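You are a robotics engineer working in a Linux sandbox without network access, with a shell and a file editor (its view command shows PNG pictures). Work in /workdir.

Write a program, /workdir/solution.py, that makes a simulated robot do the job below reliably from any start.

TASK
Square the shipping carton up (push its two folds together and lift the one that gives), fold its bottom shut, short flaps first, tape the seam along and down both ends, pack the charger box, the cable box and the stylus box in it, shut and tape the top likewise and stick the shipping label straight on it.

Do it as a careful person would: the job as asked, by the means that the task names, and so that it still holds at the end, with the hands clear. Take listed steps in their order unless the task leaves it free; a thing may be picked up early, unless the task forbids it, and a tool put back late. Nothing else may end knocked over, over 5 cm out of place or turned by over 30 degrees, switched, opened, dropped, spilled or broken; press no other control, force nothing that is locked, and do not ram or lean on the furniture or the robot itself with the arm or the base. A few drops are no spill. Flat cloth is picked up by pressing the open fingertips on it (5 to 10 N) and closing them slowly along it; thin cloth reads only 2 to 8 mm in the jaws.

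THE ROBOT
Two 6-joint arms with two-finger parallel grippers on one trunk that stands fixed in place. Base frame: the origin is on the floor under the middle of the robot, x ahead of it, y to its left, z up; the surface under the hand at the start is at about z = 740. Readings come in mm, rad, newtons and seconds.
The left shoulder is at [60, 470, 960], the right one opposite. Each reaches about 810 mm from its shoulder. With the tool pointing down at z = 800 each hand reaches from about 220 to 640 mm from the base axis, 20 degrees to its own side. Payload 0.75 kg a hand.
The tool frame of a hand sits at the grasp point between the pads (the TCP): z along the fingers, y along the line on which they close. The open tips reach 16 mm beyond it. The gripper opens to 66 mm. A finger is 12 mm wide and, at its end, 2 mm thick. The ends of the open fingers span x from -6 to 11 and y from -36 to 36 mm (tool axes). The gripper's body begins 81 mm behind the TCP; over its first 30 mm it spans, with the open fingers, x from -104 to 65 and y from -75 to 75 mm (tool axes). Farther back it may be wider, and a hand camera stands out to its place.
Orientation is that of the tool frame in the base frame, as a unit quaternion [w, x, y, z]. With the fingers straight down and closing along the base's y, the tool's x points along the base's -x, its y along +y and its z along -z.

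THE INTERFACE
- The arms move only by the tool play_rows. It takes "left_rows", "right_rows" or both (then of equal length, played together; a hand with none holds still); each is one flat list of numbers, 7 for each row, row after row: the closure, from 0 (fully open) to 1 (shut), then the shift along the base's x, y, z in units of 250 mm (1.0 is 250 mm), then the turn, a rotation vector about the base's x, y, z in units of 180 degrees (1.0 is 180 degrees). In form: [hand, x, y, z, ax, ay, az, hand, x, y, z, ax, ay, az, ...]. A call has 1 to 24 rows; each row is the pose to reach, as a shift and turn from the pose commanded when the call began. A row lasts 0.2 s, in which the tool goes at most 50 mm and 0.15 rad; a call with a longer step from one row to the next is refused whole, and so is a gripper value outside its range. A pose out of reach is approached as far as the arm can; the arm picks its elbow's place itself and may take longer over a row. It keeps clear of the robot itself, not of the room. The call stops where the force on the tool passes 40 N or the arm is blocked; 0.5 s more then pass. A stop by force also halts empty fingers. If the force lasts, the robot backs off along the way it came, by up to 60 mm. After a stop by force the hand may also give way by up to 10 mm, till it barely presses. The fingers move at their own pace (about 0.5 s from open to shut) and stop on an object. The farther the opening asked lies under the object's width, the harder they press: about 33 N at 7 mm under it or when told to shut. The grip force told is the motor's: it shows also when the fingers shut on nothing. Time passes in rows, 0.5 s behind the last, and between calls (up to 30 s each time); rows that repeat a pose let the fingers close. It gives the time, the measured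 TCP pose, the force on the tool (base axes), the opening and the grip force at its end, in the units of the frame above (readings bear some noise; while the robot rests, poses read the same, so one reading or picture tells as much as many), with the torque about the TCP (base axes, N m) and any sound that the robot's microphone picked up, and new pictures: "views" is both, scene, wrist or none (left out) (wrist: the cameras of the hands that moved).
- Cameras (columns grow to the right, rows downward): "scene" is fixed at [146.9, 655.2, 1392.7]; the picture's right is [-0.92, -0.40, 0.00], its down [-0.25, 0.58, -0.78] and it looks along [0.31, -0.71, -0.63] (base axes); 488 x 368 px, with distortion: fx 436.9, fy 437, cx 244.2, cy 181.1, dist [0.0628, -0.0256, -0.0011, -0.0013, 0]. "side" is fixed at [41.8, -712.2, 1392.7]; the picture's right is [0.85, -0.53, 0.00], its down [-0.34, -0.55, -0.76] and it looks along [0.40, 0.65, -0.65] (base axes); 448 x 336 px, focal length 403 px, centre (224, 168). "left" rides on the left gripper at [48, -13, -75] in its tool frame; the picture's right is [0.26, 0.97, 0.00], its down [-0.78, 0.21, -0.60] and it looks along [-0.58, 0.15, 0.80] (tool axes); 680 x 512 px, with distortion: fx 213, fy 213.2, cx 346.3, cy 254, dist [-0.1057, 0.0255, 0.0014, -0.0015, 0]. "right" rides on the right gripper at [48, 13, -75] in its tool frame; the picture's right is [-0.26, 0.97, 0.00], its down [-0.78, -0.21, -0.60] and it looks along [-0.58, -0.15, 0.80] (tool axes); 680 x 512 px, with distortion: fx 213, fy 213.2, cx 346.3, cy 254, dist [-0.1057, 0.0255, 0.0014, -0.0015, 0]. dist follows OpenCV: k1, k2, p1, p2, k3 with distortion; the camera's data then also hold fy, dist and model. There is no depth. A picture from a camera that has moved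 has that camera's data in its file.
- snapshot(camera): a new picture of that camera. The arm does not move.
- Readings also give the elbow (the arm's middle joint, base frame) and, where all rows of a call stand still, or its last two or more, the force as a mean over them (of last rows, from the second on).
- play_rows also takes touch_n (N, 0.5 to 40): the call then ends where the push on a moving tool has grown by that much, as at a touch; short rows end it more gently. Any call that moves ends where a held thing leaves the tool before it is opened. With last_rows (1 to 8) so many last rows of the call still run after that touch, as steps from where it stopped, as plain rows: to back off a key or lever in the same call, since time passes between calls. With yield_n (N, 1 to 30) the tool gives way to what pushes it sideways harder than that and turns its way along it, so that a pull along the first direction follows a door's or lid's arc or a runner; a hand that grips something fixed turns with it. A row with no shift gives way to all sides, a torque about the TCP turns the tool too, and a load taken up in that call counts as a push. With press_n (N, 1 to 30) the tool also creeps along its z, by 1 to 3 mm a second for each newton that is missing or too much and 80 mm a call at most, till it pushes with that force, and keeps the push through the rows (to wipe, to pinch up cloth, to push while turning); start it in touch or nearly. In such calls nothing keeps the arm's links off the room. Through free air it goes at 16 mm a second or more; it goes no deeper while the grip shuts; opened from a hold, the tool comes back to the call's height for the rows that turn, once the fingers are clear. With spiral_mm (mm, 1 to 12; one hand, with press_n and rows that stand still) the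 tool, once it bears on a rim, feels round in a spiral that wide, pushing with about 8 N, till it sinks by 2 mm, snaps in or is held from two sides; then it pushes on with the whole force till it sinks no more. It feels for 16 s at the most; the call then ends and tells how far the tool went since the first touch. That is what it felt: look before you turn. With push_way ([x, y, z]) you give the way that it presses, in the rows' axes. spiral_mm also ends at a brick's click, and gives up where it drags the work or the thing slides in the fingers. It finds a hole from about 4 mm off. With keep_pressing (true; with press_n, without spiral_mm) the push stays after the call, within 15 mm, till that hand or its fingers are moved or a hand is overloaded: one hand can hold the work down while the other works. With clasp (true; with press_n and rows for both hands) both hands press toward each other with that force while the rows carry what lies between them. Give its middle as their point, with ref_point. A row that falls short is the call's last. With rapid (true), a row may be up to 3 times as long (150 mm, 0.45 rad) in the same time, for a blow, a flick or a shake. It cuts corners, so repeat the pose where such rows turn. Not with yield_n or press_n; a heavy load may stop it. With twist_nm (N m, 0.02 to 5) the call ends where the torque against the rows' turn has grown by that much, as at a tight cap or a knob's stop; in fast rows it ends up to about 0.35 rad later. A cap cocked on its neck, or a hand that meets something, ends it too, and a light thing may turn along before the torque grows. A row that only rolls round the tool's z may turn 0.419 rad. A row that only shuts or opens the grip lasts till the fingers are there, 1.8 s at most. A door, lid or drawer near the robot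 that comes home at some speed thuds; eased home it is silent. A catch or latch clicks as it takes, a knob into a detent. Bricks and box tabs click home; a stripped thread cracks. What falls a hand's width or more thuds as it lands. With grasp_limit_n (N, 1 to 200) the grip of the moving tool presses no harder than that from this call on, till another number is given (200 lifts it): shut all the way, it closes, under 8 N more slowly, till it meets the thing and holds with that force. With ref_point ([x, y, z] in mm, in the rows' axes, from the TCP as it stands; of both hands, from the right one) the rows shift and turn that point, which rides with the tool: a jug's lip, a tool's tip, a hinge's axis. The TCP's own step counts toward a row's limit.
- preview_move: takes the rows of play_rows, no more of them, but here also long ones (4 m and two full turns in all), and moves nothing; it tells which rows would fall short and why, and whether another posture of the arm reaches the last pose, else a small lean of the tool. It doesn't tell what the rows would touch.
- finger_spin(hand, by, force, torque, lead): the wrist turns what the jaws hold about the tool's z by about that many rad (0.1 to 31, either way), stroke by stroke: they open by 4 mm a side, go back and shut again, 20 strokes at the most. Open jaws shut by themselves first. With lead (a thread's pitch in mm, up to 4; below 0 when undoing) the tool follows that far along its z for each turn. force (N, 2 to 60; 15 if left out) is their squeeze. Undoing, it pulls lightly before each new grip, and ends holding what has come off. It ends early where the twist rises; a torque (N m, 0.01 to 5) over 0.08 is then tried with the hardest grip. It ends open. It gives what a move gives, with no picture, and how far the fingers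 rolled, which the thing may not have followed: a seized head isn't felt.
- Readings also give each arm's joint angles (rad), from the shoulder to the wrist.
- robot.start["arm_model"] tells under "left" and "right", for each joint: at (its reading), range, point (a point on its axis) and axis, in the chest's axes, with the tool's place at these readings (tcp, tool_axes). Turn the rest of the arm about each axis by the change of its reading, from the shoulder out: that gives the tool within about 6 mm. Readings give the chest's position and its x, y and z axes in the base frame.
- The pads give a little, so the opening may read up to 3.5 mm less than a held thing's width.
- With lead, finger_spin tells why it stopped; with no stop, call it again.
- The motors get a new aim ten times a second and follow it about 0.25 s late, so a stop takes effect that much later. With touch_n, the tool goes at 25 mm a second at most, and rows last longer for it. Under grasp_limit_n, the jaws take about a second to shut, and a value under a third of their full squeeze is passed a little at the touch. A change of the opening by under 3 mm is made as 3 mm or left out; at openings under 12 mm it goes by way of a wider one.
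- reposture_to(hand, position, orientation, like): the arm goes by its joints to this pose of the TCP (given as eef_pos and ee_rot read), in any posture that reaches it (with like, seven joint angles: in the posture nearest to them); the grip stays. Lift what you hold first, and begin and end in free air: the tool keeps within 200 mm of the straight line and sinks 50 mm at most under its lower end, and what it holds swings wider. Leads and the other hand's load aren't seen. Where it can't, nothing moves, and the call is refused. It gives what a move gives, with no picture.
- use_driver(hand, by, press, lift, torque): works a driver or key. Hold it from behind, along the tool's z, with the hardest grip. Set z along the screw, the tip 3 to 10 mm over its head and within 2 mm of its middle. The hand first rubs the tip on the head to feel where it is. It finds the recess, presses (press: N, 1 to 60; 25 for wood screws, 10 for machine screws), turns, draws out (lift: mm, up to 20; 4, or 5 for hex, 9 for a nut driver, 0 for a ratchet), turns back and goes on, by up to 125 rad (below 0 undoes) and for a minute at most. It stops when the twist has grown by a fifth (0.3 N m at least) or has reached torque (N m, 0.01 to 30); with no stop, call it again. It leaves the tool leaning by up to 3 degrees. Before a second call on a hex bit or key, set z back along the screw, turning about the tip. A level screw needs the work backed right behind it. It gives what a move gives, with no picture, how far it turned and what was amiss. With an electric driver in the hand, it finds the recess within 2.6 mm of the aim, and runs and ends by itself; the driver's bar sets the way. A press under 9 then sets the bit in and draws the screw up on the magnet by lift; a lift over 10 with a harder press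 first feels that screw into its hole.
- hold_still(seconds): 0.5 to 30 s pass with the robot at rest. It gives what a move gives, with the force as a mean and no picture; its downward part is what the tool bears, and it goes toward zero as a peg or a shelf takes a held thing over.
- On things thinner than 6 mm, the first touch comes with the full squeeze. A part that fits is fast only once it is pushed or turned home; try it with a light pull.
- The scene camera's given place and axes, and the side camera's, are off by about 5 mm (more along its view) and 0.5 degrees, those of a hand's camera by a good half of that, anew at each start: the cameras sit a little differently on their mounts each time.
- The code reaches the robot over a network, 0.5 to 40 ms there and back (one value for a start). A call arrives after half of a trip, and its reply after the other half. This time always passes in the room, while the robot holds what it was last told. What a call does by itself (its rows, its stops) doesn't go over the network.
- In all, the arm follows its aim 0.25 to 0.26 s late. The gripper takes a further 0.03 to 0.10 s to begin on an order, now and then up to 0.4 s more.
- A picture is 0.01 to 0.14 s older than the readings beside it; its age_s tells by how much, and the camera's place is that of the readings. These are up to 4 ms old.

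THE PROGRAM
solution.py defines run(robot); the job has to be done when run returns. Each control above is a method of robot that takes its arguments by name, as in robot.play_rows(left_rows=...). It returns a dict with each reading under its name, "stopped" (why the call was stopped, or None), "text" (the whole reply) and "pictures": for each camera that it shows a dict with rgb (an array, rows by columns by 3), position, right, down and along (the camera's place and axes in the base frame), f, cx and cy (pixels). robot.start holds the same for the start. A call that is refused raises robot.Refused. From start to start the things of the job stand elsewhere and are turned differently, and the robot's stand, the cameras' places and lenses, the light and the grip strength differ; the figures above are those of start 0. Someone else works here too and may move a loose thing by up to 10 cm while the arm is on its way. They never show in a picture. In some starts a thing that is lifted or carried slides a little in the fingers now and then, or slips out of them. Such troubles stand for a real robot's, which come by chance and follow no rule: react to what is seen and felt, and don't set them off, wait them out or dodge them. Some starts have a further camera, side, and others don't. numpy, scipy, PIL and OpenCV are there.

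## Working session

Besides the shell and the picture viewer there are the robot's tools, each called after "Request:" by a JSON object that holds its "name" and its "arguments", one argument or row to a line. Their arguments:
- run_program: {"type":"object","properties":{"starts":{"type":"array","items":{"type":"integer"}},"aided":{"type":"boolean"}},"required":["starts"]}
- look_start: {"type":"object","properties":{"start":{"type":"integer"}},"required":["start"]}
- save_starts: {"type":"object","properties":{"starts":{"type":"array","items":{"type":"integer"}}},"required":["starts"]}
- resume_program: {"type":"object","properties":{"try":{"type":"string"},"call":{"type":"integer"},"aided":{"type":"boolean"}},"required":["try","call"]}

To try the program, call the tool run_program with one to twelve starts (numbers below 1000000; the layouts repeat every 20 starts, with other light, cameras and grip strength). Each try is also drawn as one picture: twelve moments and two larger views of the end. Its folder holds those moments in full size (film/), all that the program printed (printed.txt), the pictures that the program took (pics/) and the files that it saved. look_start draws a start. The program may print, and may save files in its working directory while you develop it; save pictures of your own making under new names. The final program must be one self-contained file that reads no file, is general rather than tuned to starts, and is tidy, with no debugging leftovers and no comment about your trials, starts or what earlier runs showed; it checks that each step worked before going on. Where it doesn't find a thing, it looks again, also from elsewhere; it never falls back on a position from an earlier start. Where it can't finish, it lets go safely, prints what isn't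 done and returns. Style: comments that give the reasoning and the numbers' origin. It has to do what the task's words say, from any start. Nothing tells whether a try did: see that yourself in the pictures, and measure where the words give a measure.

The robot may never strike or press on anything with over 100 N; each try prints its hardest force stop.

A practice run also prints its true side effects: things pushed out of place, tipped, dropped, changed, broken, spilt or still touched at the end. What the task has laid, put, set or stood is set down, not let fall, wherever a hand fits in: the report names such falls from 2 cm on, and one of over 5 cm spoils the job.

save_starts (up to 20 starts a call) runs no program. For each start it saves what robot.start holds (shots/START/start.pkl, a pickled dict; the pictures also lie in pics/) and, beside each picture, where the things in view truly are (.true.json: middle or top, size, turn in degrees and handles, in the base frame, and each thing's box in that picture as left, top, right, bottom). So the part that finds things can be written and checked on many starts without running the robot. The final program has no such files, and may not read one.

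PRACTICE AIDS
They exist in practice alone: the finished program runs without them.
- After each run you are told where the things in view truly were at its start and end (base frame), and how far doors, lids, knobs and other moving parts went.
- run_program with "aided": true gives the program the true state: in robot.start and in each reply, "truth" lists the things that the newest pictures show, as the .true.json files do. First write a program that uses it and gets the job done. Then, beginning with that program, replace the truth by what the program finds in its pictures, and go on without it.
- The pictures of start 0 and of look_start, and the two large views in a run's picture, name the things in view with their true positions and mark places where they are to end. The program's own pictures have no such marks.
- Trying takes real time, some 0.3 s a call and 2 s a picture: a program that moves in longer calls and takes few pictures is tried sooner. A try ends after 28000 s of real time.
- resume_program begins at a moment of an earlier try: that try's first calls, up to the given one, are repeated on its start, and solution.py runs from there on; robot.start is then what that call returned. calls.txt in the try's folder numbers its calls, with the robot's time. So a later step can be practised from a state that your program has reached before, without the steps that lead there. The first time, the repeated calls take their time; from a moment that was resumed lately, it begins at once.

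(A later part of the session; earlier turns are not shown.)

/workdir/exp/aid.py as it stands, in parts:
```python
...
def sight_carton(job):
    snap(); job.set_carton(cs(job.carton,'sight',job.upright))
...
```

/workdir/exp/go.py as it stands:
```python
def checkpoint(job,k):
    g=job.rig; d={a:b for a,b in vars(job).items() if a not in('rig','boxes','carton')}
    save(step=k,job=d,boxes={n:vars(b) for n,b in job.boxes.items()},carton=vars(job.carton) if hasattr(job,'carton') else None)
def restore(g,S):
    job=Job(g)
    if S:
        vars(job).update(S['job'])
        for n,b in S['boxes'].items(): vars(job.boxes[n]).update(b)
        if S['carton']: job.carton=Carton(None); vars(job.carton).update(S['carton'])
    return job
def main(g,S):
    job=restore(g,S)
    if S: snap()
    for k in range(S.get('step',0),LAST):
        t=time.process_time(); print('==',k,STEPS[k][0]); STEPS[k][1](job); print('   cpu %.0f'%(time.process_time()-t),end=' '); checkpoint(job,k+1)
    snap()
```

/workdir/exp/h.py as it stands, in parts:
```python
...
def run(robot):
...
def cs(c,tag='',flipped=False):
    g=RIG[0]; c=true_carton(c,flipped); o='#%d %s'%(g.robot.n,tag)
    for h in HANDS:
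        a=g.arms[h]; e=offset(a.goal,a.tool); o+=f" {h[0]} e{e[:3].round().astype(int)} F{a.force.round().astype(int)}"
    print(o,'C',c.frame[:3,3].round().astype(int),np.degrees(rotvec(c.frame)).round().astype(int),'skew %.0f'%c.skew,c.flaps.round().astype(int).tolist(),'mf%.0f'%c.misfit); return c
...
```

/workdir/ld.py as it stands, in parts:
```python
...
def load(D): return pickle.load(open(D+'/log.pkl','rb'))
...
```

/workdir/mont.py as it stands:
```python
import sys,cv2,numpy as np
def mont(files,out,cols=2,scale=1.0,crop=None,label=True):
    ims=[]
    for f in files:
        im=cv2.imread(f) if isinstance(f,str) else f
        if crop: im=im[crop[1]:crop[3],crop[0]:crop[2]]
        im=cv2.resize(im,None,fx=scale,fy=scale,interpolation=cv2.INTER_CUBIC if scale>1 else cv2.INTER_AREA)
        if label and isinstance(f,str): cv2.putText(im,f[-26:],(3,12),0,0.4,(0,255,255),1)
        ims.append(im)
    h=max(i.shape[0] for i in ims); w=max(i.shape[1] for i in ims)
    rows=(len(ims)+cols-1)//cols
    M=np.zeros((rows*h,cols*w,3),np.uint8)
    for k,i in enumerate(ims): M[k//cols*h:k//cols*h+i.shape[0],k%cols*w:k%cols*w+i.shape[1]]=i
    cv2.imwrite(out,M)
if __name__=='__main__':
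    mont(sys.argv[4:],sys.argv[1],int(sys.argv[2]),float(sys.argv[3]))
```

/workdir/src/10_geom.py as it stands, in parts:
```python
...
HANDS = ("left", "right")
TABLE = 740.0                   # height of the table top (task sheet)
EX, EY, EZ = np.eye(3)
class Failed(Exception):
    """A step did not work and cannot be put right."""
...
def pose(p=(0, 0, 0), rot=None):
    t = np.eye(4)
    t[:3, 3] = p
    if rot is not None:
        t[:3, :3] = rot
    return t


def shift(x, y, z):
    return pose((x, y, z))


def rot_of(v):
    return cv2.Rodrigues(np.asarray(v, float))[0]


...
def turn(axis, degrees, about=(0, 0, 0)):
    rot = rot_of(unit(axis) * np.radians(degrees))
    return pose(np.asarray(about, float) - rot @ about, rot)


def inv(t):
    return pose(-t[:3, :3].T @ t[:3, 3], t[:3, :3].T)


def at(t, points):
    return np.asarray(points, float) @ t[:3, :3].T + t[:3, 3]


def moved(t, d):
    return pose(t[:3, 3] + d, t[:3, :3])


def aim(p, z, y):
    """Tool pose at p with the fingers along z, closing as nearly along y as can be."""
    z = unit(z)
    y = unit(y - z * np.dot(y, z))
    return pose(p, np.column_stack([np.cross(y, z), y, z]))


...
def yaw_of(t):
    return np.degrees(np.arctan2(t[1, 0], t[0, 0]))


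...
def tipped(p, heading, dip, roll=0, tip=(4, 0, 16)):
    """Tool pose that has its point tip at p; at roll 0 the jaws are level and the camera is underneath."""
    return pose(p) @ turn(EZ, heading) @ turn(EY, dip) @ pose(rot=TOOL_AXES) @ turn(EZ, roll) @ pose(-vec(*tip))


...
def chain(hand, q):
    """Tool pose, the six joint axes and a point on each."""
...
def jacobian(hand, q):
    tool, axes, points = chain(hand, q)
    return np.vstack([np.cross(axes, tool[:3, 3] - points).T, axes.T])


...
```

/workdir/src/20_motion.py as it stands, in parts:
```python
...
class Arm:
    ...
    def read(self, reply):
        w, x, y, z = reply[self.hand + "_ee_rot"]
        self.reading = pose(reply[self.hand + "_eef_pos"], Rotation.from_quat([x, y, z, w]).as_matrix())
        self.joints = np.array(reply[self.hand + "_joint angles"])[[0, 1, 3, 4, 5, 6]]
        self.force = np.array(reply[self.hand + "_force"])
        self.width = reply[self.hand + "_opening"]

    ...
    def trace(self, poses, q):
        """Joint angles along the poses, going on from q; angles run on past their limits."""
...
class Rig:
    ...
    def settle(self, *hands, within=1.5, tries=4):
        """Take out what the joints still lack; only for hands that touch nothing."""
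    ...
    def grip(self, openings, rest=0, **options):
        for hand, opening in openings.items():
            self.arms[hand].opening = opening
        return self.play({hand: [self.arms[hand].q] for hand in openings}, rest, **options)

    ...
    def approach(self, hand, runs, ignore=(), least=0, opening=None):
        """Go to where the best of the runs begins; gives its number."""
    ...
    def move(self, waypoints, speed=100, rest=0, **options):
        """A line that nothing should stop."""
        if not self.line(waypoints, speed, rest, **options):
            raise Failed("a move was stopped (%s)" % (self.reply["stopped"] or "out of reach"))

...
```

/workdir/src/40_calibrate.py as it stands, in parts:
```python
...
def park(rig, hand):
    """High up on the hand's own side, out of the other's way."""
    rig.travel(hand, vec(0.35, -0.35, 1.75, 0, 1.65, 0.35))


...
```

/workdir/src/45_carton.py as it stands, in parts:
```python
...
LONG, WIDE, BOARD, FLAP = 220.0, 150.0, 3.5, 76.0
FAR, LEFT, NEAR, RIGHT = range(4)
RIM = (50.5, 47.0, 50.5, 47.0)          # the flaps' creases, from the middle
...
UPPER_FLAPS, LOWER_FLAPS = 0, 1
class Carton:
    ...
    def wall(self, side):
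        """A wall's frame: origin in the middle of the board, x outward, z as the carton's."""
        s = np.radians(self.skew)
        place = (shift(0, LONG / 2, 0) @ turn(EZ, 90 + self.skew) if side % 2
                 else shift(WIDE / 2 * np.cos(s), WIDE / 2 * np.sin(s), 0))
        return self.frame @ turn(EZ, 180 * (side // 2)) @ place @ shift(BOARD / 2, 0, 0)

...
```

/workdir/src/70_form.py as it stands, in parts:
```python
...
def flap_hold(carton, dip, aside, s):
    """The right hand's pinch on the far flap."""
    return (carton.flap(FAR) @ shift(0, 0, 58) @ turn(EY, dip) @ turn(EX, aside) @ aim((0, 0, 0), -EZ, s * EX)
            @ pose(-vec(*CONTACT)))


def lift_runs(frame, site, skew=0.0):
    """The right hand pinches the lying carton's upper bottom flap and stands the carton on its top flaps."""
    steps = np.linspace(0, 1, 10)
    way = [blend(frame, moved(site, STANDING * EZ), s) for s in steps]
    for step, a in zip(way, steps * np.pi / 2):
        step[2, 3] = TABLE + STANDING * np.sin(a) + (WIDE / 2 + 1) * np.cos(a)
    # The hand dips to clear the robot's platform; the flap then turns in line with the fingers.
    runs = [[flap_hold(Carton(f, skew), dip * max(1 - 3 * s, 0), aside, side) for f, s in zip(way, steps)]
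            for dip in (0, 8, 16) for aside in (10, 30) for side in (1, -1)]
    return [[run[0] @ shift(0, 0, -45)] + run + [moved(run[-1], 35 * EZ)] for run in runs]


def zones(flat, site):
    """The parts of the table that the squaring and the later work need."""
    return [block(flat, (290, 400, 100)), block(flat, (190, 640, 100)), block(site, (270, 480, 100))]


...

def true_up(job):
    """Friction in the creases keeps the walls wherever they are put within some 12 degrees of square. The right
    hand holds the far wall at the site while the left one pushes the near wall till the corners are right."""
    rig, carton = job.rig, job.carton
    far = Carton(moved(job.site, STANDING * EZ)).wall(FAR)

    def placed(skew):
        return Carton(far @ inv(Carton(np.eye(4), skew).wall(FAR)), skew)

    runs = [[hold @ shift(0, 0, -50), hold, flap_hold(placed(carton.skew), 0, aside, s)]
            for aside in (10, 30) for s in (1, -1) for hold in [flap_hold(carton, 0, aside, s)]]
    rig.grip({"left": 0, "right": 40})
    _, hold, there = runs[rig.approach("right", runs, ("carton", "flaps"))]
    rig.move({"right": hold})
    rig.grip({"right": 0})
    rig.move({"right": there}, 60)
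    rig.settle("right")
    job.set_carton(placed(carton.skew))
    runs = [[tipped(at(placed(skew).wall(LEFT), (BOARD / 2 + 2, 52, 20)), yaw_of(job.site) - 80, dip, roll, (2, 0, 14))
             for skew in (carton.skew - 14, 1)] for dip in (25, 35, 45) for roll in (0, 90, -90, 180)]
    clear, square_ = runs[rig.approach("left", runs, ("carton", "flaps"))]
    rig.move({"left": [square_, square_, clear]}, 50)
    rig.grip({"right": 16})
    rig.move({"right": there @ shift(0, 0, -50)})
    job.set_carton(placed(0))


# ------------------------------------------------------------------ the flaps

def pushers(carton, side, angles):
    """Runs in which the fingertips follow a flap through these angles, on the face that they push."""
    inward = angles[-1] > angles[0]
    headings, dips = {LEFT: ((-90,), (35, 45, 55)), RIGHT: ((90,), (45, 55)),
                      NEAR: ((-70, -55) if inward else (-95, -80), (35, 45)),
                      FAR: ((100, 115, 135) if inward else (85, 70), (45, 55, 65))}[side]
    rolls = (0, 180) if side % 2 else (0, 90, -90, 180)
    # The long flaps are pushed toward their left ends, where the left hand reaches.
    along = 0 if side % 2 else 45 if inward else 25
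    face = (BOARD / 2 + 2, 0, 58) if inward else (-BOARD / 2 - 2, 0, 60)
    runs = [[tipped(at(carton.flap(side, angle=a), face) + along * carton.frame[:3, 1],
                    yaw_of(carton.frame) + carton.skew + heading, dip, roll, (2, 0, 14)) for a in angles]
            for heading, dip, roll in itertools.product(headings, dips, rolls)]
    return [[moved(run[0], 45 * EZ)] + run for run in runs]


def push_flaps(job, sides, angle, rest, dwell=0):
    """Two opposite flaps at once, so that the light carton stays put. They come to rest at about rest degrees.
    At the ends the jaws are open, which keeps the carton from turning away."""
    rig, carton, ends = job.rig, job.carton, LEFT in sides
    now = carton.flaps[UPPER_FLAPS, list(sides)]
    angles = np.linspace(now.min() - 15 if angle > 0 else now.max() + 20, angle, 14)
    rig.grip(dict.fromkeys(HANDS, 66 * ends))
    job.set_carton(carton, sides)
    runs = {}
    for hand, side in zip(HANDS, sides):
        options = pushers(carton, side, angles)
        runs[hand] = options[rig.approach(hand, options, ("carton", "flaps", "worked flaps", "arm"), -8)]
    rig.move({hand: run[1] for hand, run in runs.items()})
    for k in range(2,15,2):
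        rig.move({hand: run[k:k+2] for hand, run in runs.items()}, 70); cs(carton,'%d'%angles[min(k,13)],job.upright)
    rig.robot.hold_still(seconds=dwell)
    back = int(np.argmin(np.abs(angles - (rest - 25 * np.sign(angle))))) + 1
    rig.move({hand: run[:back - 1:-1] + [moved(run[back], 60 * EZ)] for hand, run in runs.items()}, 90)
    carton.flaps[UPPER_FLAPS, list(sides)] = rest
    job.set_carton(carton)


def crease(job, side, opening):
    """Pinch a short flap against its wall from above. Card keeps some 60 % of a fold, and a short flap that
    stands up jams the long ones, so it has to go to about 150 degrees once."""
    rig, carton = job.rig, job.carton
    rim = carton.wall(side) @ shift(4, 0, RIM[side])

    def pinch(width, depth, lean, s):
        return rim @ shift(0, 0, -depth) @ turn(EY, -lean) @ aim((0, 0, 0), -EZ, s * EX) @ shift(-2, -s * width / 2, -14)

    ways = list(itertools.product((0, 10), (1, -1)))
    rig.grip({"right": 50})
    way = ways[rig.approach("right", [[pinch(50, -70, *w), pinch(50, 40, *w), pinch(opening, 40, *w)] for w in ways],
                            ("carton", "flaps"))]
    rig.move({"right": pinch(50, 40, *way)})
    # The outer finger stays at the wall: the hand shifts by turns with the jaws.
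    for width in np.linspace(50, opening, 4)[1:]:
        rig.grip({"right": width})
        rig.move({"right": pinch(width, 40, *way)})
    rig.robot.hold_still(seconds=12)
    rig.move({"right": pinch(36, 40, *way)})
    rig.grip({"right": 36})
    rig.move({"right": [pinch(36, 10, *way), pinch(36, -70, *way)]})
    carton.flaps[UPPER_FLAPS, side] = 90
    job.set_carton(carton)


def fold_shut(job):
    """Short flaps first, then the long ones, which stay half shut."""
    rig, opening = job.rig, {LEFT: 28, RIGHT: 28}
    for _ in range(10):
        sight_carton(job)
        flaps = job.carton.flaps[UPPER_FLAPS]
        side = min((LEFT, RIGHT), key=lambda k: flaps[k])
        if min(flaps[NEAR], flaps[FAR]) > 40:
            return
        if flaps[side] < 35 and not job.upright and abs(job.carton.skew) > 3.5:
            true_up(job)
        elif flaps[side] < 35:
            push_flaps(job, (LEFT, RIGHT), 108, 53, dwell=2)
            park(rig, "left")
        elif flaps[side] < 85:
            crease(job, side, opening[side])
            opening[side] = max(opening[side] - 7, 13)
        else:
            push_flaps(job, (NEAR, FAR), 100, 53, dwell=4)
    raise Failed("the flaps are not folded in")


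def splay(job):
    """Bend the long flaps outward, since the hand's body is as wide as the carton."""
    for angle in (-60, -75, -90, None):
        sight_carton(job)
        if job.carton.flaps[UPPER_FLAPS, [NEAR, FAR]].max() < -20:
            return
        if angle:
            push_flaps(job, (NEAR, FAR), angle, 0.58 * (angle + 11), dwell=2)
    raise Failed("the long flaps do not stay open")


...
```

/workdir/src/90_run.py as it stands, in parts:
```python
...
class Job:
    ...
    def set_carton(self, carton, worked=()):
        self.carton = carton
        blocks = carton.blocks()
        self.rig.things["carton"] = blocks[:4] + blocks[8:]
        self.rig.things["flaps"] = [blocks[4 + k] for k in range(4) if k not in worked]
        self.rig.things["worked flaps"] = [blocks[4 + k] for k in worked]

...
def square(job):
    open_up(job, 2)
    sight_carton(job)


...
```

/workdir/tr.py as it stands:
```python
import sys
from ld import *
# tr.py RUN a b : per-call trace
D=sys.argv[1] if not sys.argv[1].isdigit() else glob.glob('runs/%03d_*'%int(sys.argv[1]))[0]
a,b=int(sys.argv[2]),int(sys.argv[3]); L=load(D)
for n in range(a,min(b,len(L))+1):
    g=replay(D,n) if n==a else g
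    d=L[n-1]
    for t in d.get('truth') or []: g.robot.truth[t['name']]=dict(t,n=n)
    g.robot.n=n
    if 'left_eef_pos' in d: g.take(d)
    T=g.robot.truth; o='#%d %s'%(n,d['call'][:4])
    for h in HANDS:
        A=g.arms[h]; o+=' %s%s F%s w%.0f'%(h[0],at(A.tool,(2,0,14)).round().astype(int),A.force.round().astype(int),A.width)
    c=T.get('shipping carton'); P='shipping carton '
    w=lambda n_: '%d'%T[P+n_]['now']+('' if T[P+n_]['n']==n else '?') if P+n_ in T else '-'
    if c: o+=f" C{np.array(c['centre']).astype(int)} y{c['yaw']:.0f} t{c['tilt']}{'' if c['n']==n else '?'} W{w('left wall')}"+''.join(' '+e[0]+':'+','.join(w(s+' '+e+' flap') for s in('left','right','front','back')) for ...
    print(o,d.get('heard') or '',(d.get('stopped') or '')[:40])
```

```bash
cd /workdir && python3 tr.py 55 8 30 | cut -c1-200 | sed 's/l\[[^]]*\] F\[[^]]*\] w[0-9]* //'
```

```text
#8 play r[ 274 -214  891] F[-1 -8  4] w24 C[ 381 -197  742] y-91 t0 W82 b:0,0,0,0 t:0,0?,-,0  
#9 play r[ 274 -213  893] F[2 3 4] w24 C[ 381 -197  742] y-91 t0 W82 b:0,0,0,0 t:0,0?,-,0  
#10 play r[ 274 -217  891] F[ 1  6 -5] w24 C[ 381 -197  742] y-91 t0 W82 b:0,0,0,0 t:0,0?,-,0  
#11 play r[ 273 -216  892] F[-1 -2 -8] w24 C[ 381 -197  742] y-91 t0 W82 b:0,0,0,0 t:0,0?,-,0  
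#12 play r[ 274 -213  897] F[-1 -5  1] w5 C[ 381 -197  742] y-91 t0 W83 b:0,0,0,-3 t:0,0?,-,0  
#13 play r[ 431 -209 1013] F[-6 -7 17] w6 C[ 345 -203  845] y-83 t62 W83 b:0,0,0,-4 t:0,0?,-,0  
#14 play r[ 438 -209 1010] F[-8 -7 20] w9 C[ 349 -202  848] y-83 t64 W82 b:0,0,0,0 t:0,0?,-,0  
#15 play r[ 434 -206  985] F[ 5  0 11] w24 C[ 343 -202  847] y-83 t63 W82 b:0,0,0,2 t:0,0?,-,0  
#16 play r[ 427 -207 1007] F[-1 -1 -8] w24 C[ 341 -202  853] y-83 t63 W82 b:0,0,0,-1 t:0,0?,-,0  
#17 snap r[ 427 -207 1007] F[-1 -1 -8] w24 C[ 341 -202  853] y-83 t63 W82 b:0,0,0,-1 t:0,0?,-,0  
#18 play r[ 427 -208 1009] F[ 6  4 -2] w40 C[ 345 -202  855] y-83 t65 W82 b:0,0,0,-1 t:0,0?,-,0  
#19 play r[ 412 -219 1062] F[12  7  5] w40 C[ 426 -190  866] y-84 t90 W82 b:0,0,0,-1 t:0,0?,1,0?  
#20 play r[ 412 -222 1063] F[10  9  5] w40 C[ 426 -190  866] y-84 t90 W82 b:0,0,0,-1 t:0,0?,1,0?  
#21 play r[ 431 -212 1017] F[1 2 7] w40 C[ 426 -190  866] y-84 t90 W82 b:0,0,0,-1 t:0,0?,1,0?  
#22 play r[ 431 -211 1015] F[0 1 5] w0 C[ 426 -190  866] y-84 t90 W82 b:0,0,0,-1 t:0,0?,1,0?  
#23 play r[ 431 -204  996] F[-11 -14  16] w0 C[ 426 -190  866] y-84 t90 W82 b:0,0,2,-1 t:0,0?,1,0?  
#24 play r[ 429 -203  988] F[ -5 -10  21] w0 C[ 401 -190  863] y-84 t89 W82 b:0,0,22,-1 t:0,0?,17,0?  
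#25 play r[ 415 -189  936] F[2 1 4] w0 C[ 386 -183  865] y-85 t82 W84 b:-1,0,18,-1 t:0,0,4,0?  
#26 play r[ 422 -198  968] F[9 6 0] w0 C[ 394 -182  866] y-84 t86 W84 b:-1,0,17,-1 t:0,0?,4,0?  
#27 play r[ 424 -200  972] F[-2  0 -8] w0 C[ 396 -182  866] y-84 t87 W84 b:-1,0,17,-1 t:0,0?,4,0?  
#28 play r[ 425 -200  974] F[ 1  1 -6] w0 C[ 397 -182  866] y-84 t87 W84 b:-1,0,17,-1 t:0,0,4,0?  
#29 play r[ 425 -200  974] F[ 2  0 -5] w0 C[ 397 -182  866] y-84 t87 W84 b:-1,0,17,-1 t:0,0,4,0?  
#30 play r[ 426 -200  975] F[ 2  1 -5] w0 C[ 397 -182  866] y-84 t87 W84 b:-1,0,17,-1 t:0,0,4,0?  
```

```bash
cd /workdir
python3 - <<'E'
p='src/70_form.py'; s=open(p).read()
a=s.index("    # The hand dips to clear"); b=s.index("def zones(")
s=s[:a]+'''    # The flap has play in the fingers, so the hand leads by 16 degrees to get the carton over its dead centre.
    runs = [[flap_hold(Carton(f, skew), lead, aside, side) for f, lead in zip(way + way[-1:], [16] * 10 + [0])]
            for aside in (10, 30) for side in (1, -1)]
    return [[run[0] @ shift(0, 0, -45)] + run + [moved(run[-1], 35 * EZ)] for run in runs]


'''+s[b:]
s=s.replace('''        elif flaps[side] < 35:
''','''        elif flaps[side] < 35 and max(flaps[NEAR], flaps[FAR]) > 4:
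            push_flaps(job, (NEAR, FAR), -30, -8)
        elif flaps[side] < 35:
''')
s=s.replace("    rig.robot.hold_still(seconds=dwell)\n","    rig.robot.hold_still(seconds=dwell)\n").replace("rest, dwell=0):","rest, dwell=1):")
s=s.replace("        if min(flaps[NEAR], flaps[FAR]) > 40:\n","        if min(flaps[NEAR], flaps[FAR]) > 40 and flaps[side] > 70:\n")
open(p,'w').write(s)
E
./go 5 runs/051_start13/state_148.pkl
```

```text
(no output)
```

Request:
{"name": "resume_program", "arguments": {
  "try": "051_start13",
  "call": 148,
  "aided": true
}}

```text
start 13: the program ran to its end; ended at 454 s after 117 calls; force stops 0; side effects: none; picture: runs/056_start13/film.png
truly, at the start (base frame, mm): shipping carton middle [425.0, -175.0, 742.0], turned -90.0 degrees; charger box middle [427.0, 10.0, 758.0], turned 13.0 degrees; shipping carton inside top [380.0, -175.0, 818.0], turned -90.0 degrees; cable box middle [434.0, 150.0, 752.0], turned 140.0 degrees; stylus box middle [329.0, 128.0, 751.0], turned 106.0 degrees; shipping label middle [535.0, 95.0, 815.0], turned -90.0 degrees; shipping carton left bottom flap middle [340.0, -140.0, 748.0], turned to 0.0 degrees (shut 90.0, open 0.0); shipping carton front bottom flap middle [336.0, -175.0, 742.0], turned to 0.0 degrees (shut 90.0, open 0.0); shipping carton left wall middle [425.0, -140.0, 748.0], turned to 2.0 degrees (shut 90.0, open 0.0); shipping carton back bottom flap middle [336.0, -325.0, 751.0], turned to 0.0 degrees (shut 90.0, open 0.0); shipping carton back wall middle [425.0, -325.0, 751.0], turned to 178.0 degrees (shut 90.0, open 0.0); shipping carton right bottom flap middle [340.0, -360.0, 744.0], turned to -0.0 degrees (shut 90.0, open 0.0); shipping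 carton left top flap middle [510.0, -140.0, 748.0], turned to 0.0 degrees (shut 90.0, open 0.0); shipping carton front top flap middle [514.0, -175.0, 742.0], turned to 0.0 degrees (shut 90.0, open 0.0); shipping carton right wall middle [425.0, -360.0, 744.0], turned to 2.0 degrees (shut 90.0, open 0.0); shipping carton back top flap middle [514.0, -325.0, 751.0], turned to 0.0 degrees (shut 90.0, open 0.0)
truly, at the end (base frame, mm): shipping carton middle [256.0, -139.0, 866.0], turned -80.0 degrees; charger box middle [378.0, 238.0, 758.0], turned 44.0 degrees; shipping carton inside top [332.0, -127.0, 911.0], turned -80.0 degrees; cable box middle [434.0, 150.0, 752.0], turned 140.0 degrees; stylus box middle [280.0, 201.0, 751.0], turned 90.0 degrees; shipping label middle [535.0, 95.0, 815.0], turned -90.0 degrees; shipping carton back bottom flap middle [379.0, -118.0, 942.0], turned to 49.0 degrees (shut 90.0, open 0.0); shipping carton front bottom flap middle [285.0, -135.0, 942.0], turned to 48.6 degrees (shut 90.0, open 0.0); shipping carton left bottom flap middle [320.0, -53.0, 912.0], turned to 92.3 degrees (shut 90.0, open 0.0); shipping carton back wall middle [408.0, -113.0, 866.0], turned to 89.8 degrees (shut 90.0, open 0.0); shipping carton right bottom flap middle [344.0, -199.0, 910.0], turned to 95.2 degrees (shut 90.0, open 0.0); shipping carton left wall middle [314.0, -16.0, 866.0], turned to 90.2 degrees (shut 90.0, open 0.0); shipping carton right wall middle [351.0, -236.0, 866.0], turned to 90.2 degrees (shut 90.0, open 0.0); shipping carton back top flap middle [407.0, -113.0, 778.0], turned to 1.6 degrees (shut 90.0, open 0.0); shipping carton left top flap middle [314.0, -16.0, 782.0], turned to -0.1 degrees (shut 90.0, open 0.0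); shipping carton front top flap middle [257.0, -139.0, 778.0], turned to 0.5 degrees (shut 90.0, open 0.0)
truly, parts that move: shipping carton left bottom flap turns from 90 (shut) to 0 (open) degrees: 0 at the start, 0 to 153.7 on the way, 92.3 at the end; shipping carton front bottom flap turns from 90 (shut) to 0 (open) degrees: 0 at the start, 0 to 85.8 on the way, 48.6 at the end; shipping carton left wall turns from 90 (shut) to 0 (open) degrees: 2 at the start, 2 to 92.4 on the way, 90.2 at the end; shipping carton back bottom flap turns from 90 (shut) to 0 (open) degrees: 0 at the start, -1.8 to 86.8 on the way, 49 at the end; shipping carton back wall turns from 90 (shut) to 0 (open) degrees: 178 at the start, 87.6 to 178 on the way, 89.8 at the end; shipping carton right bottom flap turns from 90 (shut) to 0 (open) degrees: -0 at the start, -0 to 157.5 on the way, 95.2 at the end; shipping carton left top flap turns from 90 (shut) to 0 (open) degrees: 0 at the start, -0.1 to 0 on the way, -0.1 at the end; shipping carton front top flap turns from 90 (shut) to 0 (open) degrees: 0 at the start, -0.6 to 1.9 on the way, 0.5 at the end
```

```bash
cd /workdir && ./o
```

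```text
runs/056_start13
== 3 standing it up
   approach right 1 of 4 gap 8 [ 1.7  0.2  2.6 -1.5  1.3  1.2]
   cpu 0 saved at 159
== 4 folding the bottom shut
#12 sight l e[ 0  0 12] F[ 3 -3 -3] r e[0 0 0] F[-1 -1 -7] C [ 353 -204  866] [ 0  0 10] skew -14 [[0, 0, 0, 0], [0, 0, 0, 0]] mf1
   approach right 1 of 4 gap 187 [ 0.5  0.3  1.3  0.2  1.5 -1.3]
   approach left 0 of 12 gap 54 [ 1.1  0.4  2.  -0.2 -0.4  0.1]
#26 sight l e[1 1 1] F[  4 -11  -5] r e[ 0  0 -1] F[-2 -1 -7] C [ 353 -212  866] [ 0  0 10] skew 1 [[0, 0, 0, 0], [0, 0, 1, 0]] mf1
   approach left 2 of 6 gap 134 [ 1.   0.4  1.3  0.3  0.7 -0.6]
   approach right 2 of 4 gap 142 [ 0.  -0.   1.8  0.6  1.5 -1.9]
#40 3 l e[ 1  1 -1] F[-8 16 -3] r e[ 1 -1  1] F[12 -2  1] C [ 353 -211  866] [ 0  0 10] skew 0 [[0, 6, 0, 4], [0, 0, 1, 0]] mf1
#41 22 l e[2 2 2] F[-9 20  0] r e[ 2 -4  1] F[ 7 -4  3] C [ 353 -211  866] [ 0  0 10] skew 0 [[0, 22, 0, 20], [0, 0, 1, 0]] mf1
#42 41 l e[2 3 3] F[-7 18  1] r e[ 2 -2  1] F[ 3 -3  8] C [ 354 -211  866] [ 0  0 10] skew 0 [[0, 38, 0, 40], [0, 0, 1, 0]] mf1
#43 60 l e[3 3 4] F[-9 21  0] r e[ 2 -2  1] F[ 3 -4  8] C [ 354 -211  866] [ 0  0 10] skew 0 [[0, 57, 0, 59], [0, 0, 1, 0]] mf1
#44 79 l e[3 1 6] F[-9 20  3] r e[ 3 -2  1] F[ 3 -3  7] C [ 354 -211  866] [ 0  0 10] skew 0 [[0, 76, 0, 82], [0, 0, 1, 0]] mf1
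#45 98 l e[ 3  0 12] F[ 4 -4 10] r e[3 0 6] F[ 3 -4 13] C [ 354 -211  866] [ 0  0 10] skew 0 [[0, 90, 0, 98], [0, 0, 1, 0]] mf1
#46 108 l e[ 6 -2 20] F[ 6 -9 15] r e[ 6  3 13] F[ 3 -1 18] C [ 356 -211  866] [ 0  0 10] skew 0 [[0, 91, 0, 102], [2, 0, 1, 0]] mf1
#50 sight l e[0 0 0] F[ 7 -4  5] r e[1 0 2] F[ 2  1 -5] C [ 353 -211  866] [ 0  0 10] skew 0 [[0, 51, 0, 57], [1, 0, 1, 0]] mf1
   approach right 3 of 4 gap 122 [ 0.8  0.2  1.5  0.1  1.3 -2.5]
  #59 STOP stopped in row 1 (right hand): the held thing left the tool; the commanded pose is now the measured one
#67 sight l e[0 0 0] F[-1  1  0] r e[ 2 -3 -2] F[-1 -1 -8] C [ 353 -188  896] [21  1 13] skew -2 [[0, 94, 1, 57], [1, 0, 0, 0]] mf1
   approach right 3 of 4 gap 117 [0.3 0.  1.8 0.2 1.3 0.1]
#86 sight l e[0 0 0] F[0 0 1] r e[-1 -1 -1] F[-1  1 -7] C [ 341 -123  866] [ 0  0 12] skew -3 [[0, 92, 1, 57], [1, 0, 0, 0]] mf1
   approach right 1 of 4 gap 131 [ 0.7  0.2  1.6 -0.   1.4  0.5]
  #96 STOP stopped in row 1 (right hand): the held thing left the tool; the commanded pose is now the measured one
#102 sight l e[-1  0  0] F[-1  0  0] r e[-2  0 -1] F[-1  0 -7] C [ 340 -150  898] [-22  -1  12] skew -3 [[0, 92, 1, 96], [0, 0, 1, 0]] mf1
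   approach left 4 of 16 gap 119 [ 1.4  0.3  1.5 -0.4  0.7  0.5]
   approach right 5 of 36 gap 169 [0.6 0.5 1.  0.6 1.4 0.2]
#107 2 l e[-4 -1 -2] F[ -1 -10  -4] r e[ 2 -1 -1] F[18 12  2] C [ 334 -122  868] [ 0 -1 11] skew -2 [[4, 92, 3, 95], [0, 0, 1, 0]] mf1
#108 20 l e[-11  -5   1] F[-10  12   1] r e[ 6 -3  2] F[19 12  3] C [ 327 -126  867] [ 0  1 11] skew -2 [[12, 92, 14, 95], [0, 0, 1, 0]] mf1
#109 38 l e[-15  -6   3] F[-12  12   0] r e[ 7 -2  5] F[18 10  4] C [ 328 -128  866] [ 0  0 11] skew -0 [[25, 92, 25, 95], [2, 0, 1, 0]] mf1
#110 55 l e[-12  -5   6] F[-11  11   3] r e[ 6 -1  8] F[15 10  5] C [ 331 -129  866] [ 0  0 11] skew 2 [[42, 92, 42, 95], [3, 0, 1, 0]] mf1
#111 73 l e[-8 -4  8] F[-9 13  4] r e[4 1 7] F[15 11  5] C [ 332 -131  866] [ 0  0 11] skew 2 [[59, 92, 60, 95], [4, 0, 1, 0]] mf1
#112 91 l e[-3 -2  8] F[-7 13  5] r e[1 2 7] F[5 5 8] C [ 334 -135  866] [ 0  0 11] skew 2 [[75, 92, 77, 95], [3, 0, 0, 0]] mf1
#113 100 l e[-1 -2  8] F[-5 14  6] r e[-1  2  5] F[4 4 8] C [ 335 -138  866] [ 0  0 11] skew 2 [[85, 92, 85, 95], [3, 0, 0, 0]] mf1
#116 sight l e[-2  0 -1] F[ 0  0 -7] r e[ 0 -1 -3] F[-2 -1 -8] C [ 332 -126  866] [ 0  0 10] skew 0 [[49, 92, 49, 95], [2, 0, 0, 0]] mf1
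   cpu 2 saved at 264
```

```bash
cd /workdir
python3 - <<'E'
p='src/70_form.py'; s=open(p).read()
a=s.index("def crease("); b=s.index("def splay(")
s=s[:a]+'''def crease(job, side, opening):
    """Pinch a short flap against its wall from above. Card keeps some 60 % of a fold, and a short flap that
    stands up jams the long ones, so it has to go to about 150 degrees once."""
    rig, carton = job.rig, job.carton
    middle = carton.wall(side) @ shift(-21, 0, RIM[side])
    runs = [[middle @ shift(0, 0, z) @ turn(EY, -lean) @ aim((0, 0, 0), -EZ, s * EX) @ shift(-2, 0, -14)
             for z in (70, -25, -40)] for lean in (0, 10) for s in (1, -1)]
    rig.grip({"right": 50})
    above, halfway, down = runs[rig.approach("right", runs, ("carton", "flaps"))]
    rig.move({"right": down})
    rig.grip({"right": opening}); cs(carton,'pinched',job.upright)
    rig.robot.hold_still(seconds=12)
    # The pads would lift the carton by the springing flap, so the jaws open before the hand rises.
    for width, tool in ((52, halfway), (62, above)):
        rig.grip({"right": width})
        rig.move({"right": tool})
    carton.flaps[UPPER_FLAPS, side] = 90
    job.set_carton(carton)


def astray(job):
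    """Is the carton skew, or too far from the site for the hands?"""
    off = inv(job.site) @ job.carton.frame
    return job.carton.skew < -3.5 or np.hypot(*off[:2, 3]) > 20 or abs(yaw_of(off)) > 6


def fold_shut(job):
    """Short flaps first, then the long ones, which stay half shut."""
    rig, opening = job.rig, {LEFT: 28, RIGHT: 28}
    for _ in range(12):
        sight_carton(job)
        flaps = job.carton.flaps[UPPER_FLAPS]
        side = min((LEFT, RIGHT), key=lambda k: flaps[k])
        if min(flaps[NEAR], flaps[FAR]) > 40 and flaps[side] > 70:
            return
        if astray(job):
            true_up(job)
        elif flaps[side] < 85 and max(flaps[NEAR], flaps[FAR]) > 4:
            push_flaps(job, (NEAR, FAR), -35, -8)
        elif flaps[side] < 35:
            push_flaps(job, (LEFT, RIGHT), 98, 52, dwell=2)
            park(rig, "left")
        elif flaps[side] < 85:
            crease(job, side, opening[side])
            opening[side] = max(opening[side] - 7, 13)
        else:
            push_flaps(job, (NEAR, FAR), 105, 50, dwell=4)
    raise Failed("the flaps are not folded in")


'''+s[b:]
a=s.index("def true_up("); b=s.index("# ------------------------------------------------------------------ the flaps")
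s=s[:a]+'''def true_up(job):
    """The right hand draws the carton to the site by its far flap, and the left one pushes the near wall till the
    corners are right: friction in the creases keeps the walls wherever they are put, some 12 degrees about square."""
    rig, carton = job.rig, job.carton
    far = Carton(moved(job.site, (carton.frame[2, 3] - TABLE) * EZ)).wall(FAR)

    def placed(skew):
        there = Carton(far @ inv(Carton(np.eye(4), skew).wall(FAR)), skew)
        there.flaps = carton.flaps
        return there

    runs = [[hold @ shift(0, 0, -50), hold, flap_hold(placed(carton.skew), 0, aside, s)]
            for aside in (10, 30) for s in (1, -1) for hold in [flap_hold(carton, 0, aside, s)]]
    rig.grip({"left": 0, "right": 40})
    _, hold, there = runs[rig.approach("right", runs, ("carton", "flaps"))]
    rig.move({"right": hold})
    rig.grip({"right": 0})
    rig.move({"right": there}, 60)
    rig.settle("right")
    job.set_carton(placed(carton.skew))
    if carton.skew < -2:
        runs = [[tipped(at(placed(skew).wall(LEFT), (BOARD / 2 + 2, 52, 20)), yaw_of(job.site) - 80, dip, roll, (2, 0, 14))
                 for skew in (carton.skew - 14, 1)] for dip in (25, 35, 45) for roll in (0, 90, -90, 180)]
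        clear, square_ = runs[rig.approach("left", runs, ("carton", "flaps"))]
        rig.move({"left": [square_, square_, clear]}, 50)
    rig.grip({"right": 16})
    rig.move({"right": there @ shift(0, 0, -50)})
    job.set_carton(placed(0))


'''+s[b:]
s=s.replace('''    for k in range(2,15,2):
        rig.move({hand: run[k:k+2] for hand, run in runs.items()}, 70); cs(carton,'%d'%angles[min(k,13)],job.upright)
''','''    rig.move({hand: run[2:] for hand, run in runs.items()}, 70); cs(carton,'pushed',job.upright)
''')
s=s.replace("face = (BOARD / 2 + 2, 0, 58) if inward","face = (BOARD / 2 + 2, 0, 55) if inward")
open(p,'w').write(s)
E
./go 6 runs/056_start13/state_159.pkl
```

```text
(no output)
```

Request:
{"name": "resume_program", "arguments": {
  "try": "056_start13",
  "call": 159,
  "aided": true
}}

```text
start 13: the program ran to its end; ended at 341 s after 42 calls; force stops 1, the hardest at 40 N; side effects: ship carton left is still touched; ship carton left bottom is still touched; picture: runs/057_start13/film.png
truly, at the start (base frame, mm): shipping carton middle [425.0, -175.0, 742.0], turned -90.0 degrees; charger box middle [427.0, 10.0, 758.0], turned 13.0 degrees; shipping carton inside top [380.0, -175.0, 818.0], turned -90.0 degrees; cable box middle [434.0, 150.0, 752.0], turned 140.0 degrees; stylus box middle [329.0, 128.0, 751.0], turned 106.0 degrees; shipping label middle [535.0, 95.0, 815.0], turned -90.0 degrees; shipping carton left bottom flap middle [340.0, -140.0, 748.0], turned to 0.0 degrees (shut 90.0, open 0.0); shipping carton front bottom flap middle [336.0, -175.0, 742.0], turned to 0.0 degrees (shut 90.0, open 0.0); shipping carton left wall middle [425.0, -140.0, 748.0], turned to 2.0 degrees (shut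 90.0, open 0.0); shipping carton back bottom flap middle [336.0, -325.0, 751.0], turned to 0.0 degrees (shut 90.0, open 0.0); shipping carton back wall middle [425.0, -325.0, 751.0], turned to 178.0 degrees (shut 90.0, open 0.0); shipping carton right bottom flap middle [340.0, -360.0, 744.0], turned to -0.0 degrees (shut 90.0, open 0.0); shipping carton left top flap middle [510.0, -140.0, 748.0], turned to 0.0 degrees (shut 90.0, open 0.0); shipping carton front top flap middle [514.0, -175.0, 742.0], turned to 0.0 degrees (shut 90.0, open 0.0); shipping carton right wall middle [425.0, -360.0, 744.0], turned to 2.0 degrees (shut 90.0, open 0.0); shipping carton back top flap middle [514.0, -325.0, 751.0], turned to 0.0 degrees (shut 90.0, open 0.0)
truly, at the end (base frame, mm): shipping carton middle [279.0, -210.0, 878.0], turned -79.0 degrees; charger box middle [378.0, 238.0, 758.0], turned 44.0 degrees; shipping carton inside top [353.0, -190.0, 922.0], turned -79.0 degrees; cable box middle [434.0, 150.0, 752.0], turned 140.0 degrees; stylus box middle [280.0, 201.0, 751.0], turned 90.0 degrees; shipping label middle [535.0, 95.0, 815.0], turned -90.0 degrees; shipping carton left bottom flap middle [339.0, -117.0, 900.0], turned to 113.3 degrees (shut 90.0, open 0.0); shipping carton left wall middle [333.0, -87.0, 865.0], turned to 89.4 degrees (shut 90.0, open 0.0); shipping carton front bottom flap middle [277.0, -200.0, 966.0], turned to 0.1 degrees (shut 90.0, open 0.0); shipping carton back bottom flap middle [428.0, -172.0, 966.0], turned to -0.1 degrees (shut 90.0, open 0.0); shipping carton back wall middle [430.0, -182.0, 877.0], turned to 90.6 degrees (shut 90.0, open 0.0); shipping carton left top flap middle [335.0, -96.0, 781.0], turned to 0.0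 degrees (shut 90.0, open 0.0); shipping carton right bottom flap middle [368.0, -267.0, 955.0], turned to 54.9 degrees (shut 90.0, open 0.0); shipping carton back top flap middle [428.0, -192.0, 789.0], turned to 5.3 degrees (shut 90.0, open 0.0); shipping carton front top flap middle [278.0, -220.0, 789.0], turned to -3.3 degrees (shut 90.0, open 0.0); shipping carton right wall middle [376.0, -305.0, 890.0], turned to 89.4 degrees (shut 90.0, open 0.0)
truly, parts that move: shipping carton left bottom flap turns from 90 (shut) to 0 (open) degrees: 0 at the start, 0 to 113.3 on the way, 113.3 at the end; shipping carton front bottom flap turns from 90 (shut) to 0 (open) degrees: 0 at the start, 0 to 0.1 on the way, 0.1 at the end; shipping carton left wall turns from 90 (shut) to 0 (open) degrees: 2 at the start, 2 to 90.7 on the way, 89.4 at the end; shipping carton back bottom flap turns from 90 (shut) to 0 (open) degrees: 0 at the start, -1.8 to 0 on the way, -0.1 at the end; shipping carton back wall turns from 90 (shut) to 0 (open) degrees: 178 at the start, 89.3 to 178 on the way, 90.6 at the end; shipping carton right bottom flap turns from 90 (shut) to 0 (open) degrees: -0 at the start, -0 to 98.6 on the way, 54.9 at the end; shipping carton left top flap turns from 90 (shut) to 0 (open) degrees: 0 at the start, 0 to 0 on the way, 0 at the end; shipping carton front top flap turns from 90 (shut) to 0 (open) degrees: 0 at the start, -3.3 to 1.6 on the way, -3.3 at the end
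EXC
```

```bash
cd /workdir && ./o | grep -v approach
```

```text
runs/057_start13
== 4 folding the bottom shut
#2 sight l e[ 0  0 12] F[ 3 -3 -3] r e[0 0 0] F[-1 -1 -7] C [ 353 -204  866] [ 0  0 10] skew -14 [[0, 0, 0, 0], [0, 0, 0, 0]] mf1
#16 sight l e[-1  0  1] F[  4 -11  -6] r e[0 0 0] F[-1  0 -6] C [ 352 -213  866] [ 0  0 10] skew 1 [[0, 0, 0, 0], [0, 0, 1, 0]] mf1
#31 pushed l e[ 1 -2 19] F[ 4 -4  8] r e[4 1 5] F[ 4 -3 14] C [ 353 -210  866] [ 0  0 11] skew -0 [[0, 82, 0, 98], [1, 0, 1, 0]] mf1
#35 sight l e[-1  0  8] F[ 8 -3  6] r e[ 1  0 -1] F[-2  0 -6] C [ 350 -212  866] [ 0  0 11] skew -0 [[0, 45, 0, 55], [0, 0, 2, 0]] mf1
  #42 STOP stopped in row 6 (right hand): the force on the tool passed its limit at 40 N (the readings are from after the stop); the commanded pose is now the measured one
Traceback (most recent call last):
  File "solution.py", line 1642, in run
    try: main(g,S)
         ~~~~^^^^^
  File "solution.py", line 1699, in main
    t=time.process_time(); print('==',k,STEPS[k][0]); STEPS[k][1](job); print('   cpu %.0f'%(time.process_time()-t),end=' '); checkpoint(job,k+1)
                                                      ~~~~~~~~~~~^^^^^
  File "solution.py", line 1196, in fold_shut
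    crease(job, side, opening[side])
    ~~~~~~^^^^^^^^^^^^^^^^^^^^^^^^^^
  File "solution.py", line 1162, in crease
    rig.move({"right": down})
    ~~~~~~~~^^^^^^^^^^^^^^^^^
  File "solution.py", line 454, in move
    raise Failed("a move was stopped (%s)" % (self.reply["stopped"] or "out of reach"))
<run_path>.Failed: a move was stopped (stopped in row 6 (right hand): the force on the tool passed its limit at 40 N (the readings are from after the stop); the commanded pose is now the measured one)
```

```bash
cd /workdir && python3 tr.py 57 27 42 | cut -c1-200; ./o | grep approach; python3 mont.py v/a.png 2 1.0 runs/057_start13/film/1[01]*.png
```

```text
#27 play l[ 329  -84 1018] F[ 2 -5 -3] w66 r[ 374 -341 1012] F[9 0 1] w66 C[ 276 -228  866] y-80 t90 W90 b:0,0,0,0 t:0,0,0,0?  
#28 play l[ 329  -84 1018] F[ 3 -5 -4] w66 r[ 374 -340 1013] F[-9  1 -4] w66 C[ 276 -228  866] y-80 t90 W90 b:0,0,0,0 t:0,0,0,0?  
#29 play l[ 329  -84 1018] F[ 3 -6 -3] w66 r[ 376 -341 1008] F[-11   0  -4] w66 C[ 276 -228  866] y-80 t90 W90 b:0,0,0,0 t:0,0,0,0?  
#30 play l[329 -86 976] F[ 2 -3  5] w66 r[ 377 -340  964] F[2 0 5] w66 C[ 276 -228  866] y-80 t90 W90 b:0,0,0,0 t:0,0,0?,0  
#31 play l[ 344 -159  929] F[ 4 -4  8] w66 r[ 366 -268  914] F[ 4 -3 14] w66 C[ 277 -224  866] y-79 t90 W89 b:81,98,0,0 t:0,0,0?,0  
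#32 hold l[ 343 -159  927] F[ 2 -1  7] w66 r[ 366 -268  914] F[ 1 -4 15] w66 C[ 277 -223  866] y-79 t90 W89 b:83,98,0,0 t:0,0,0?,0  
#33 play l[ 337 -126 1032] F[ 1 -2 -6] w66 r[ 368 -301 1021] F[-2  0 -7] w66 C[ 274 -226  866] y-79 t90 W89 b:45,54,0,0 t:0,0,0?,0  
#34 play l[ 307  375 1107] F[ 8 -3  6] w66 r[ 369 -301 1023] F[-2  0 -6] w66 C[ 274 -226  866] y-79 t90 W89 b:45,54,0,0 t:0?,0,1,0  
#35 snap l[ 307  375 1107] F[ 8 -3  6] w66 r[ 369 -301 1023] F[-2  0 -6] w66 C[ 274 -226  866] y-79 t90 W89 b:45,54,0,0 t:0?,0,1,0  
#36 play l[ 307  376 1106] F[ 8 -4  6] w66 r[ 369 -301 1023] F[ 1  1 -5] w50 C[ 274 -226  866] y-79 t90 W89 b:45,54,0,0 t:0?,0,1,0  
#37 play l[ 306  376 1106] F[ 7 -4  4] w66 r[ 335 -123  981] F[-10 -10  -3] w50 C[ 274 -226  866] y-79 t90 W89 b:45,54,0,0 t:0,0?,1,0  
#38 play l[ 306  377 1106] F[ 7 -2  3] w66 r[ 334 -121  981] F[ 3  3 -2] w50 C[ 274 -226  866] y-79 t90 W89 b:45,54,0,0 t:0,0?,1,0  
#39 play l[ 306  377 1106] F[ 5 -2  3] w66 r[ 333 -122  985] F[11 13  3] w50 C[ 274 -226  866] y-79 t90 W89 b:45,54,0,0 t:0,0?,1,0  
#40 play l[ 306  377 1106] F[ 7 -3  3] w66 r[ 332 -123  984] F[3 4 4] w50 C[ 274 -226  866] y-79 t90 W89 b:45,54,0,0 t:0,0?,1,0  
#41 play l[ 306  377 1106] F[ 6 -3  2] w66 r[ 333 -125  976] F[ -8 -10  -4] w50 C[ 274 -226  866] y-79 t90 W89 b:45,54,0,0 t:0,0?,1,0  
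#42 play l[ 305  377 1106] F[-4  1 -5] w66 r[ 339 -105  907] F[-4 -1  1] w51 C[ 279 -210  878] y-79 t90 W89 b:113,54,0,0 t:0,0?,-3,5  stopped in row 6 (right hand): the force
   approach right 1 of 4 gap 187 [ 0.5  0.3  1.3  0.2  1.5 -1.3]
   approach left 0 of 12 gap 54 [ 1.1  0.4  2.  -0.2 -0.4  0.1]
   approach left 2 of 6 gap 139 [ 1.1  0.4  1.3  0.3  0.7 -0.5]
   approach right 2 of 4 gap 141 [ 0.  -0.   1.9  0.6  1.5 -1.9]
   approach right 3 of 4 gap 127 [ 0.8  0.2  1.5  0.1  1.3 -2.5]
```

View /workdir/runs/057_start13/film.png

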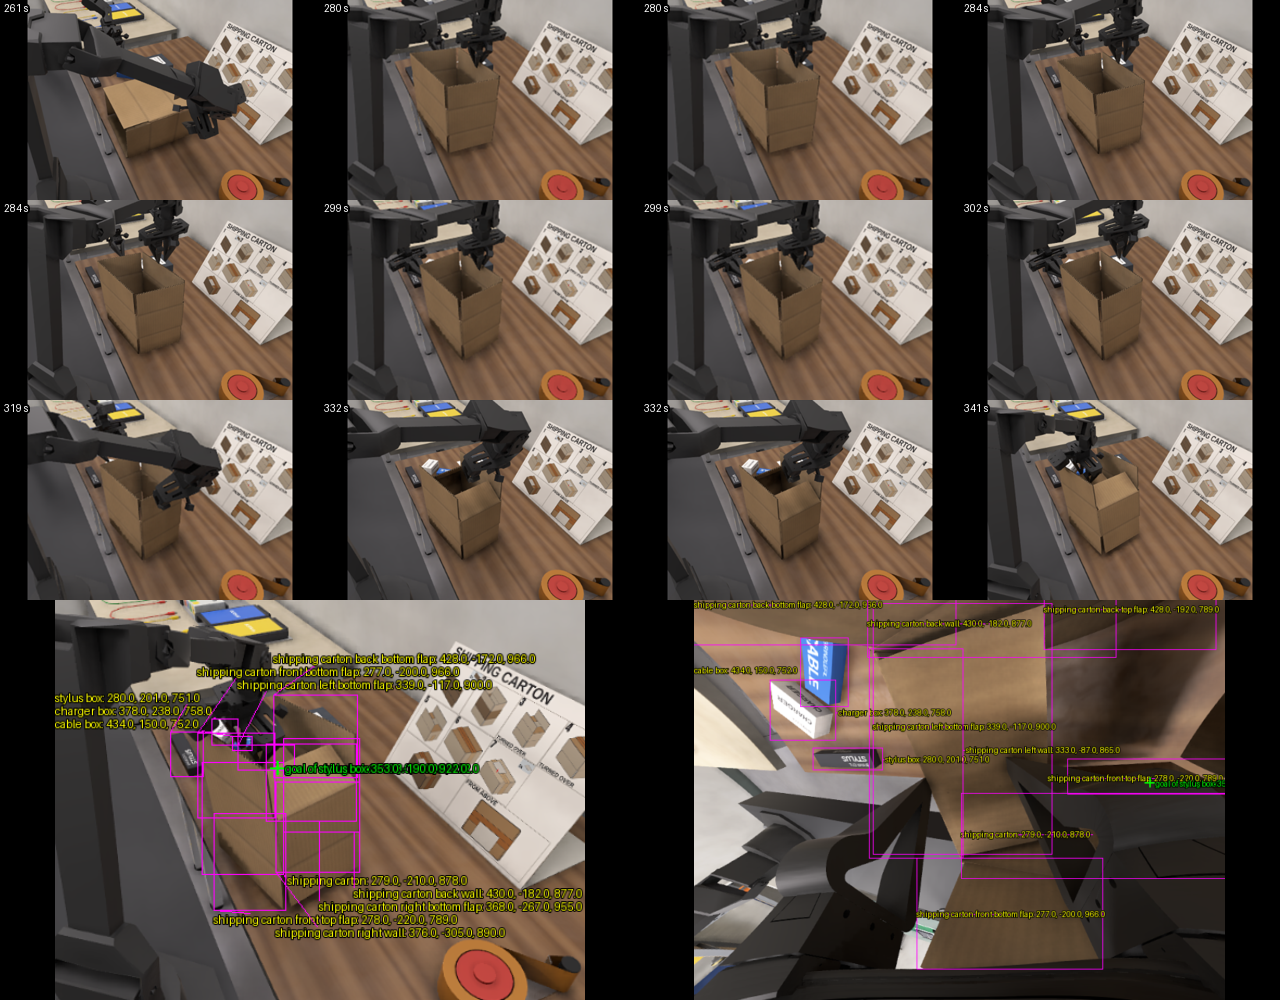

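```bash
cd /workdir && cat > /tmp/x3.py <<'E'
import sys; sys.path.insert(0,'/workdir')
from ld import *
np.set_printoptions(precision=1)
rec=pickle.load(open('runs/052_start13/rec.pkl','rb'))
def lever(h,q):
    tool,axes,points=chain(h,q); m=np.tile((points[3]+tool[:3,3])/2,(6,1)); m[1]=.35*points[2]+.4*points[3]+.25*tool[:3,3]
    return (np.cross(m-points,-EZ)*axes).sum(1)
for h in HANDS:
    R=[(t,d[h]) for t,d in rec if t in 'abcd']; A=Arm(h)
    taus=[]
    for t,d in R:
        J=jacobian(h,d['joints']); J[:3]/=1000; taus.append(-J.T@d['F'])
    taus=np.array(taus); lev=np.array([lever(h,d['joints']) for t,d in R])
    def lead(x):
        out=[]
        for t,d in R:
            o=x[12+6*'abcd'.index(t):][:6]; T=moved(d['sent']@pose(rot=rot_of(o[3:]/1000)),o[:3])
            out.append((A.trace([T],d['joints'])[0]-A.trace([d['reading']],d['joints'])[0])*1000)
        return np.array(out)
    res=lambda x:(lead(x)-taus*x[:6]-lev*x[6:12]/1000).ravel()
    fit=optimize.least_squares(lambda x:np.r_[res(x),x[6:12]*1e-3],np.zeros(36)); x=fit.x
    print(h,'C',x[:6],'sag',x[6:12],'\n',x[12:].reshape(4,6),'res',res(x).reshape(-1,6).std(0),'tau std',taus.std(0),'lead std',lead(x).std(0))
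    import matplotlib
E
python3 /tmp/x3.py
```

```text
left C [ 0.4  5.6  2.3  1.   0.5 29.6] sag [ -0.  -33.8 -32.3 -80.1 -31.3  -0. ] 
 [[  0.7   1.1   8.8  20.   -7.9  -1. ]
 [ -1.5  -2.5   2.1  12.    3.   -9.4]
 [ -0.3  -1.   18.4  -6.4 -11.6 -11.2]
 [ -0.9   0.3   2.5   5.   -1.6   0.1]] res [ 3.  10.   3.5  5.2  4.1  5.8] tau std [1.2 1.6 2.5 0.5 1.8 0.1] lead std [ 3.1 12.5  7.   6.9  4.4  6. ]Traceback (most recent call last):
  File "/tmp/x3.py", line 23, in <module>
    import matplotlib
ModuleNotFoundError: No module named 'matplotlib'
```

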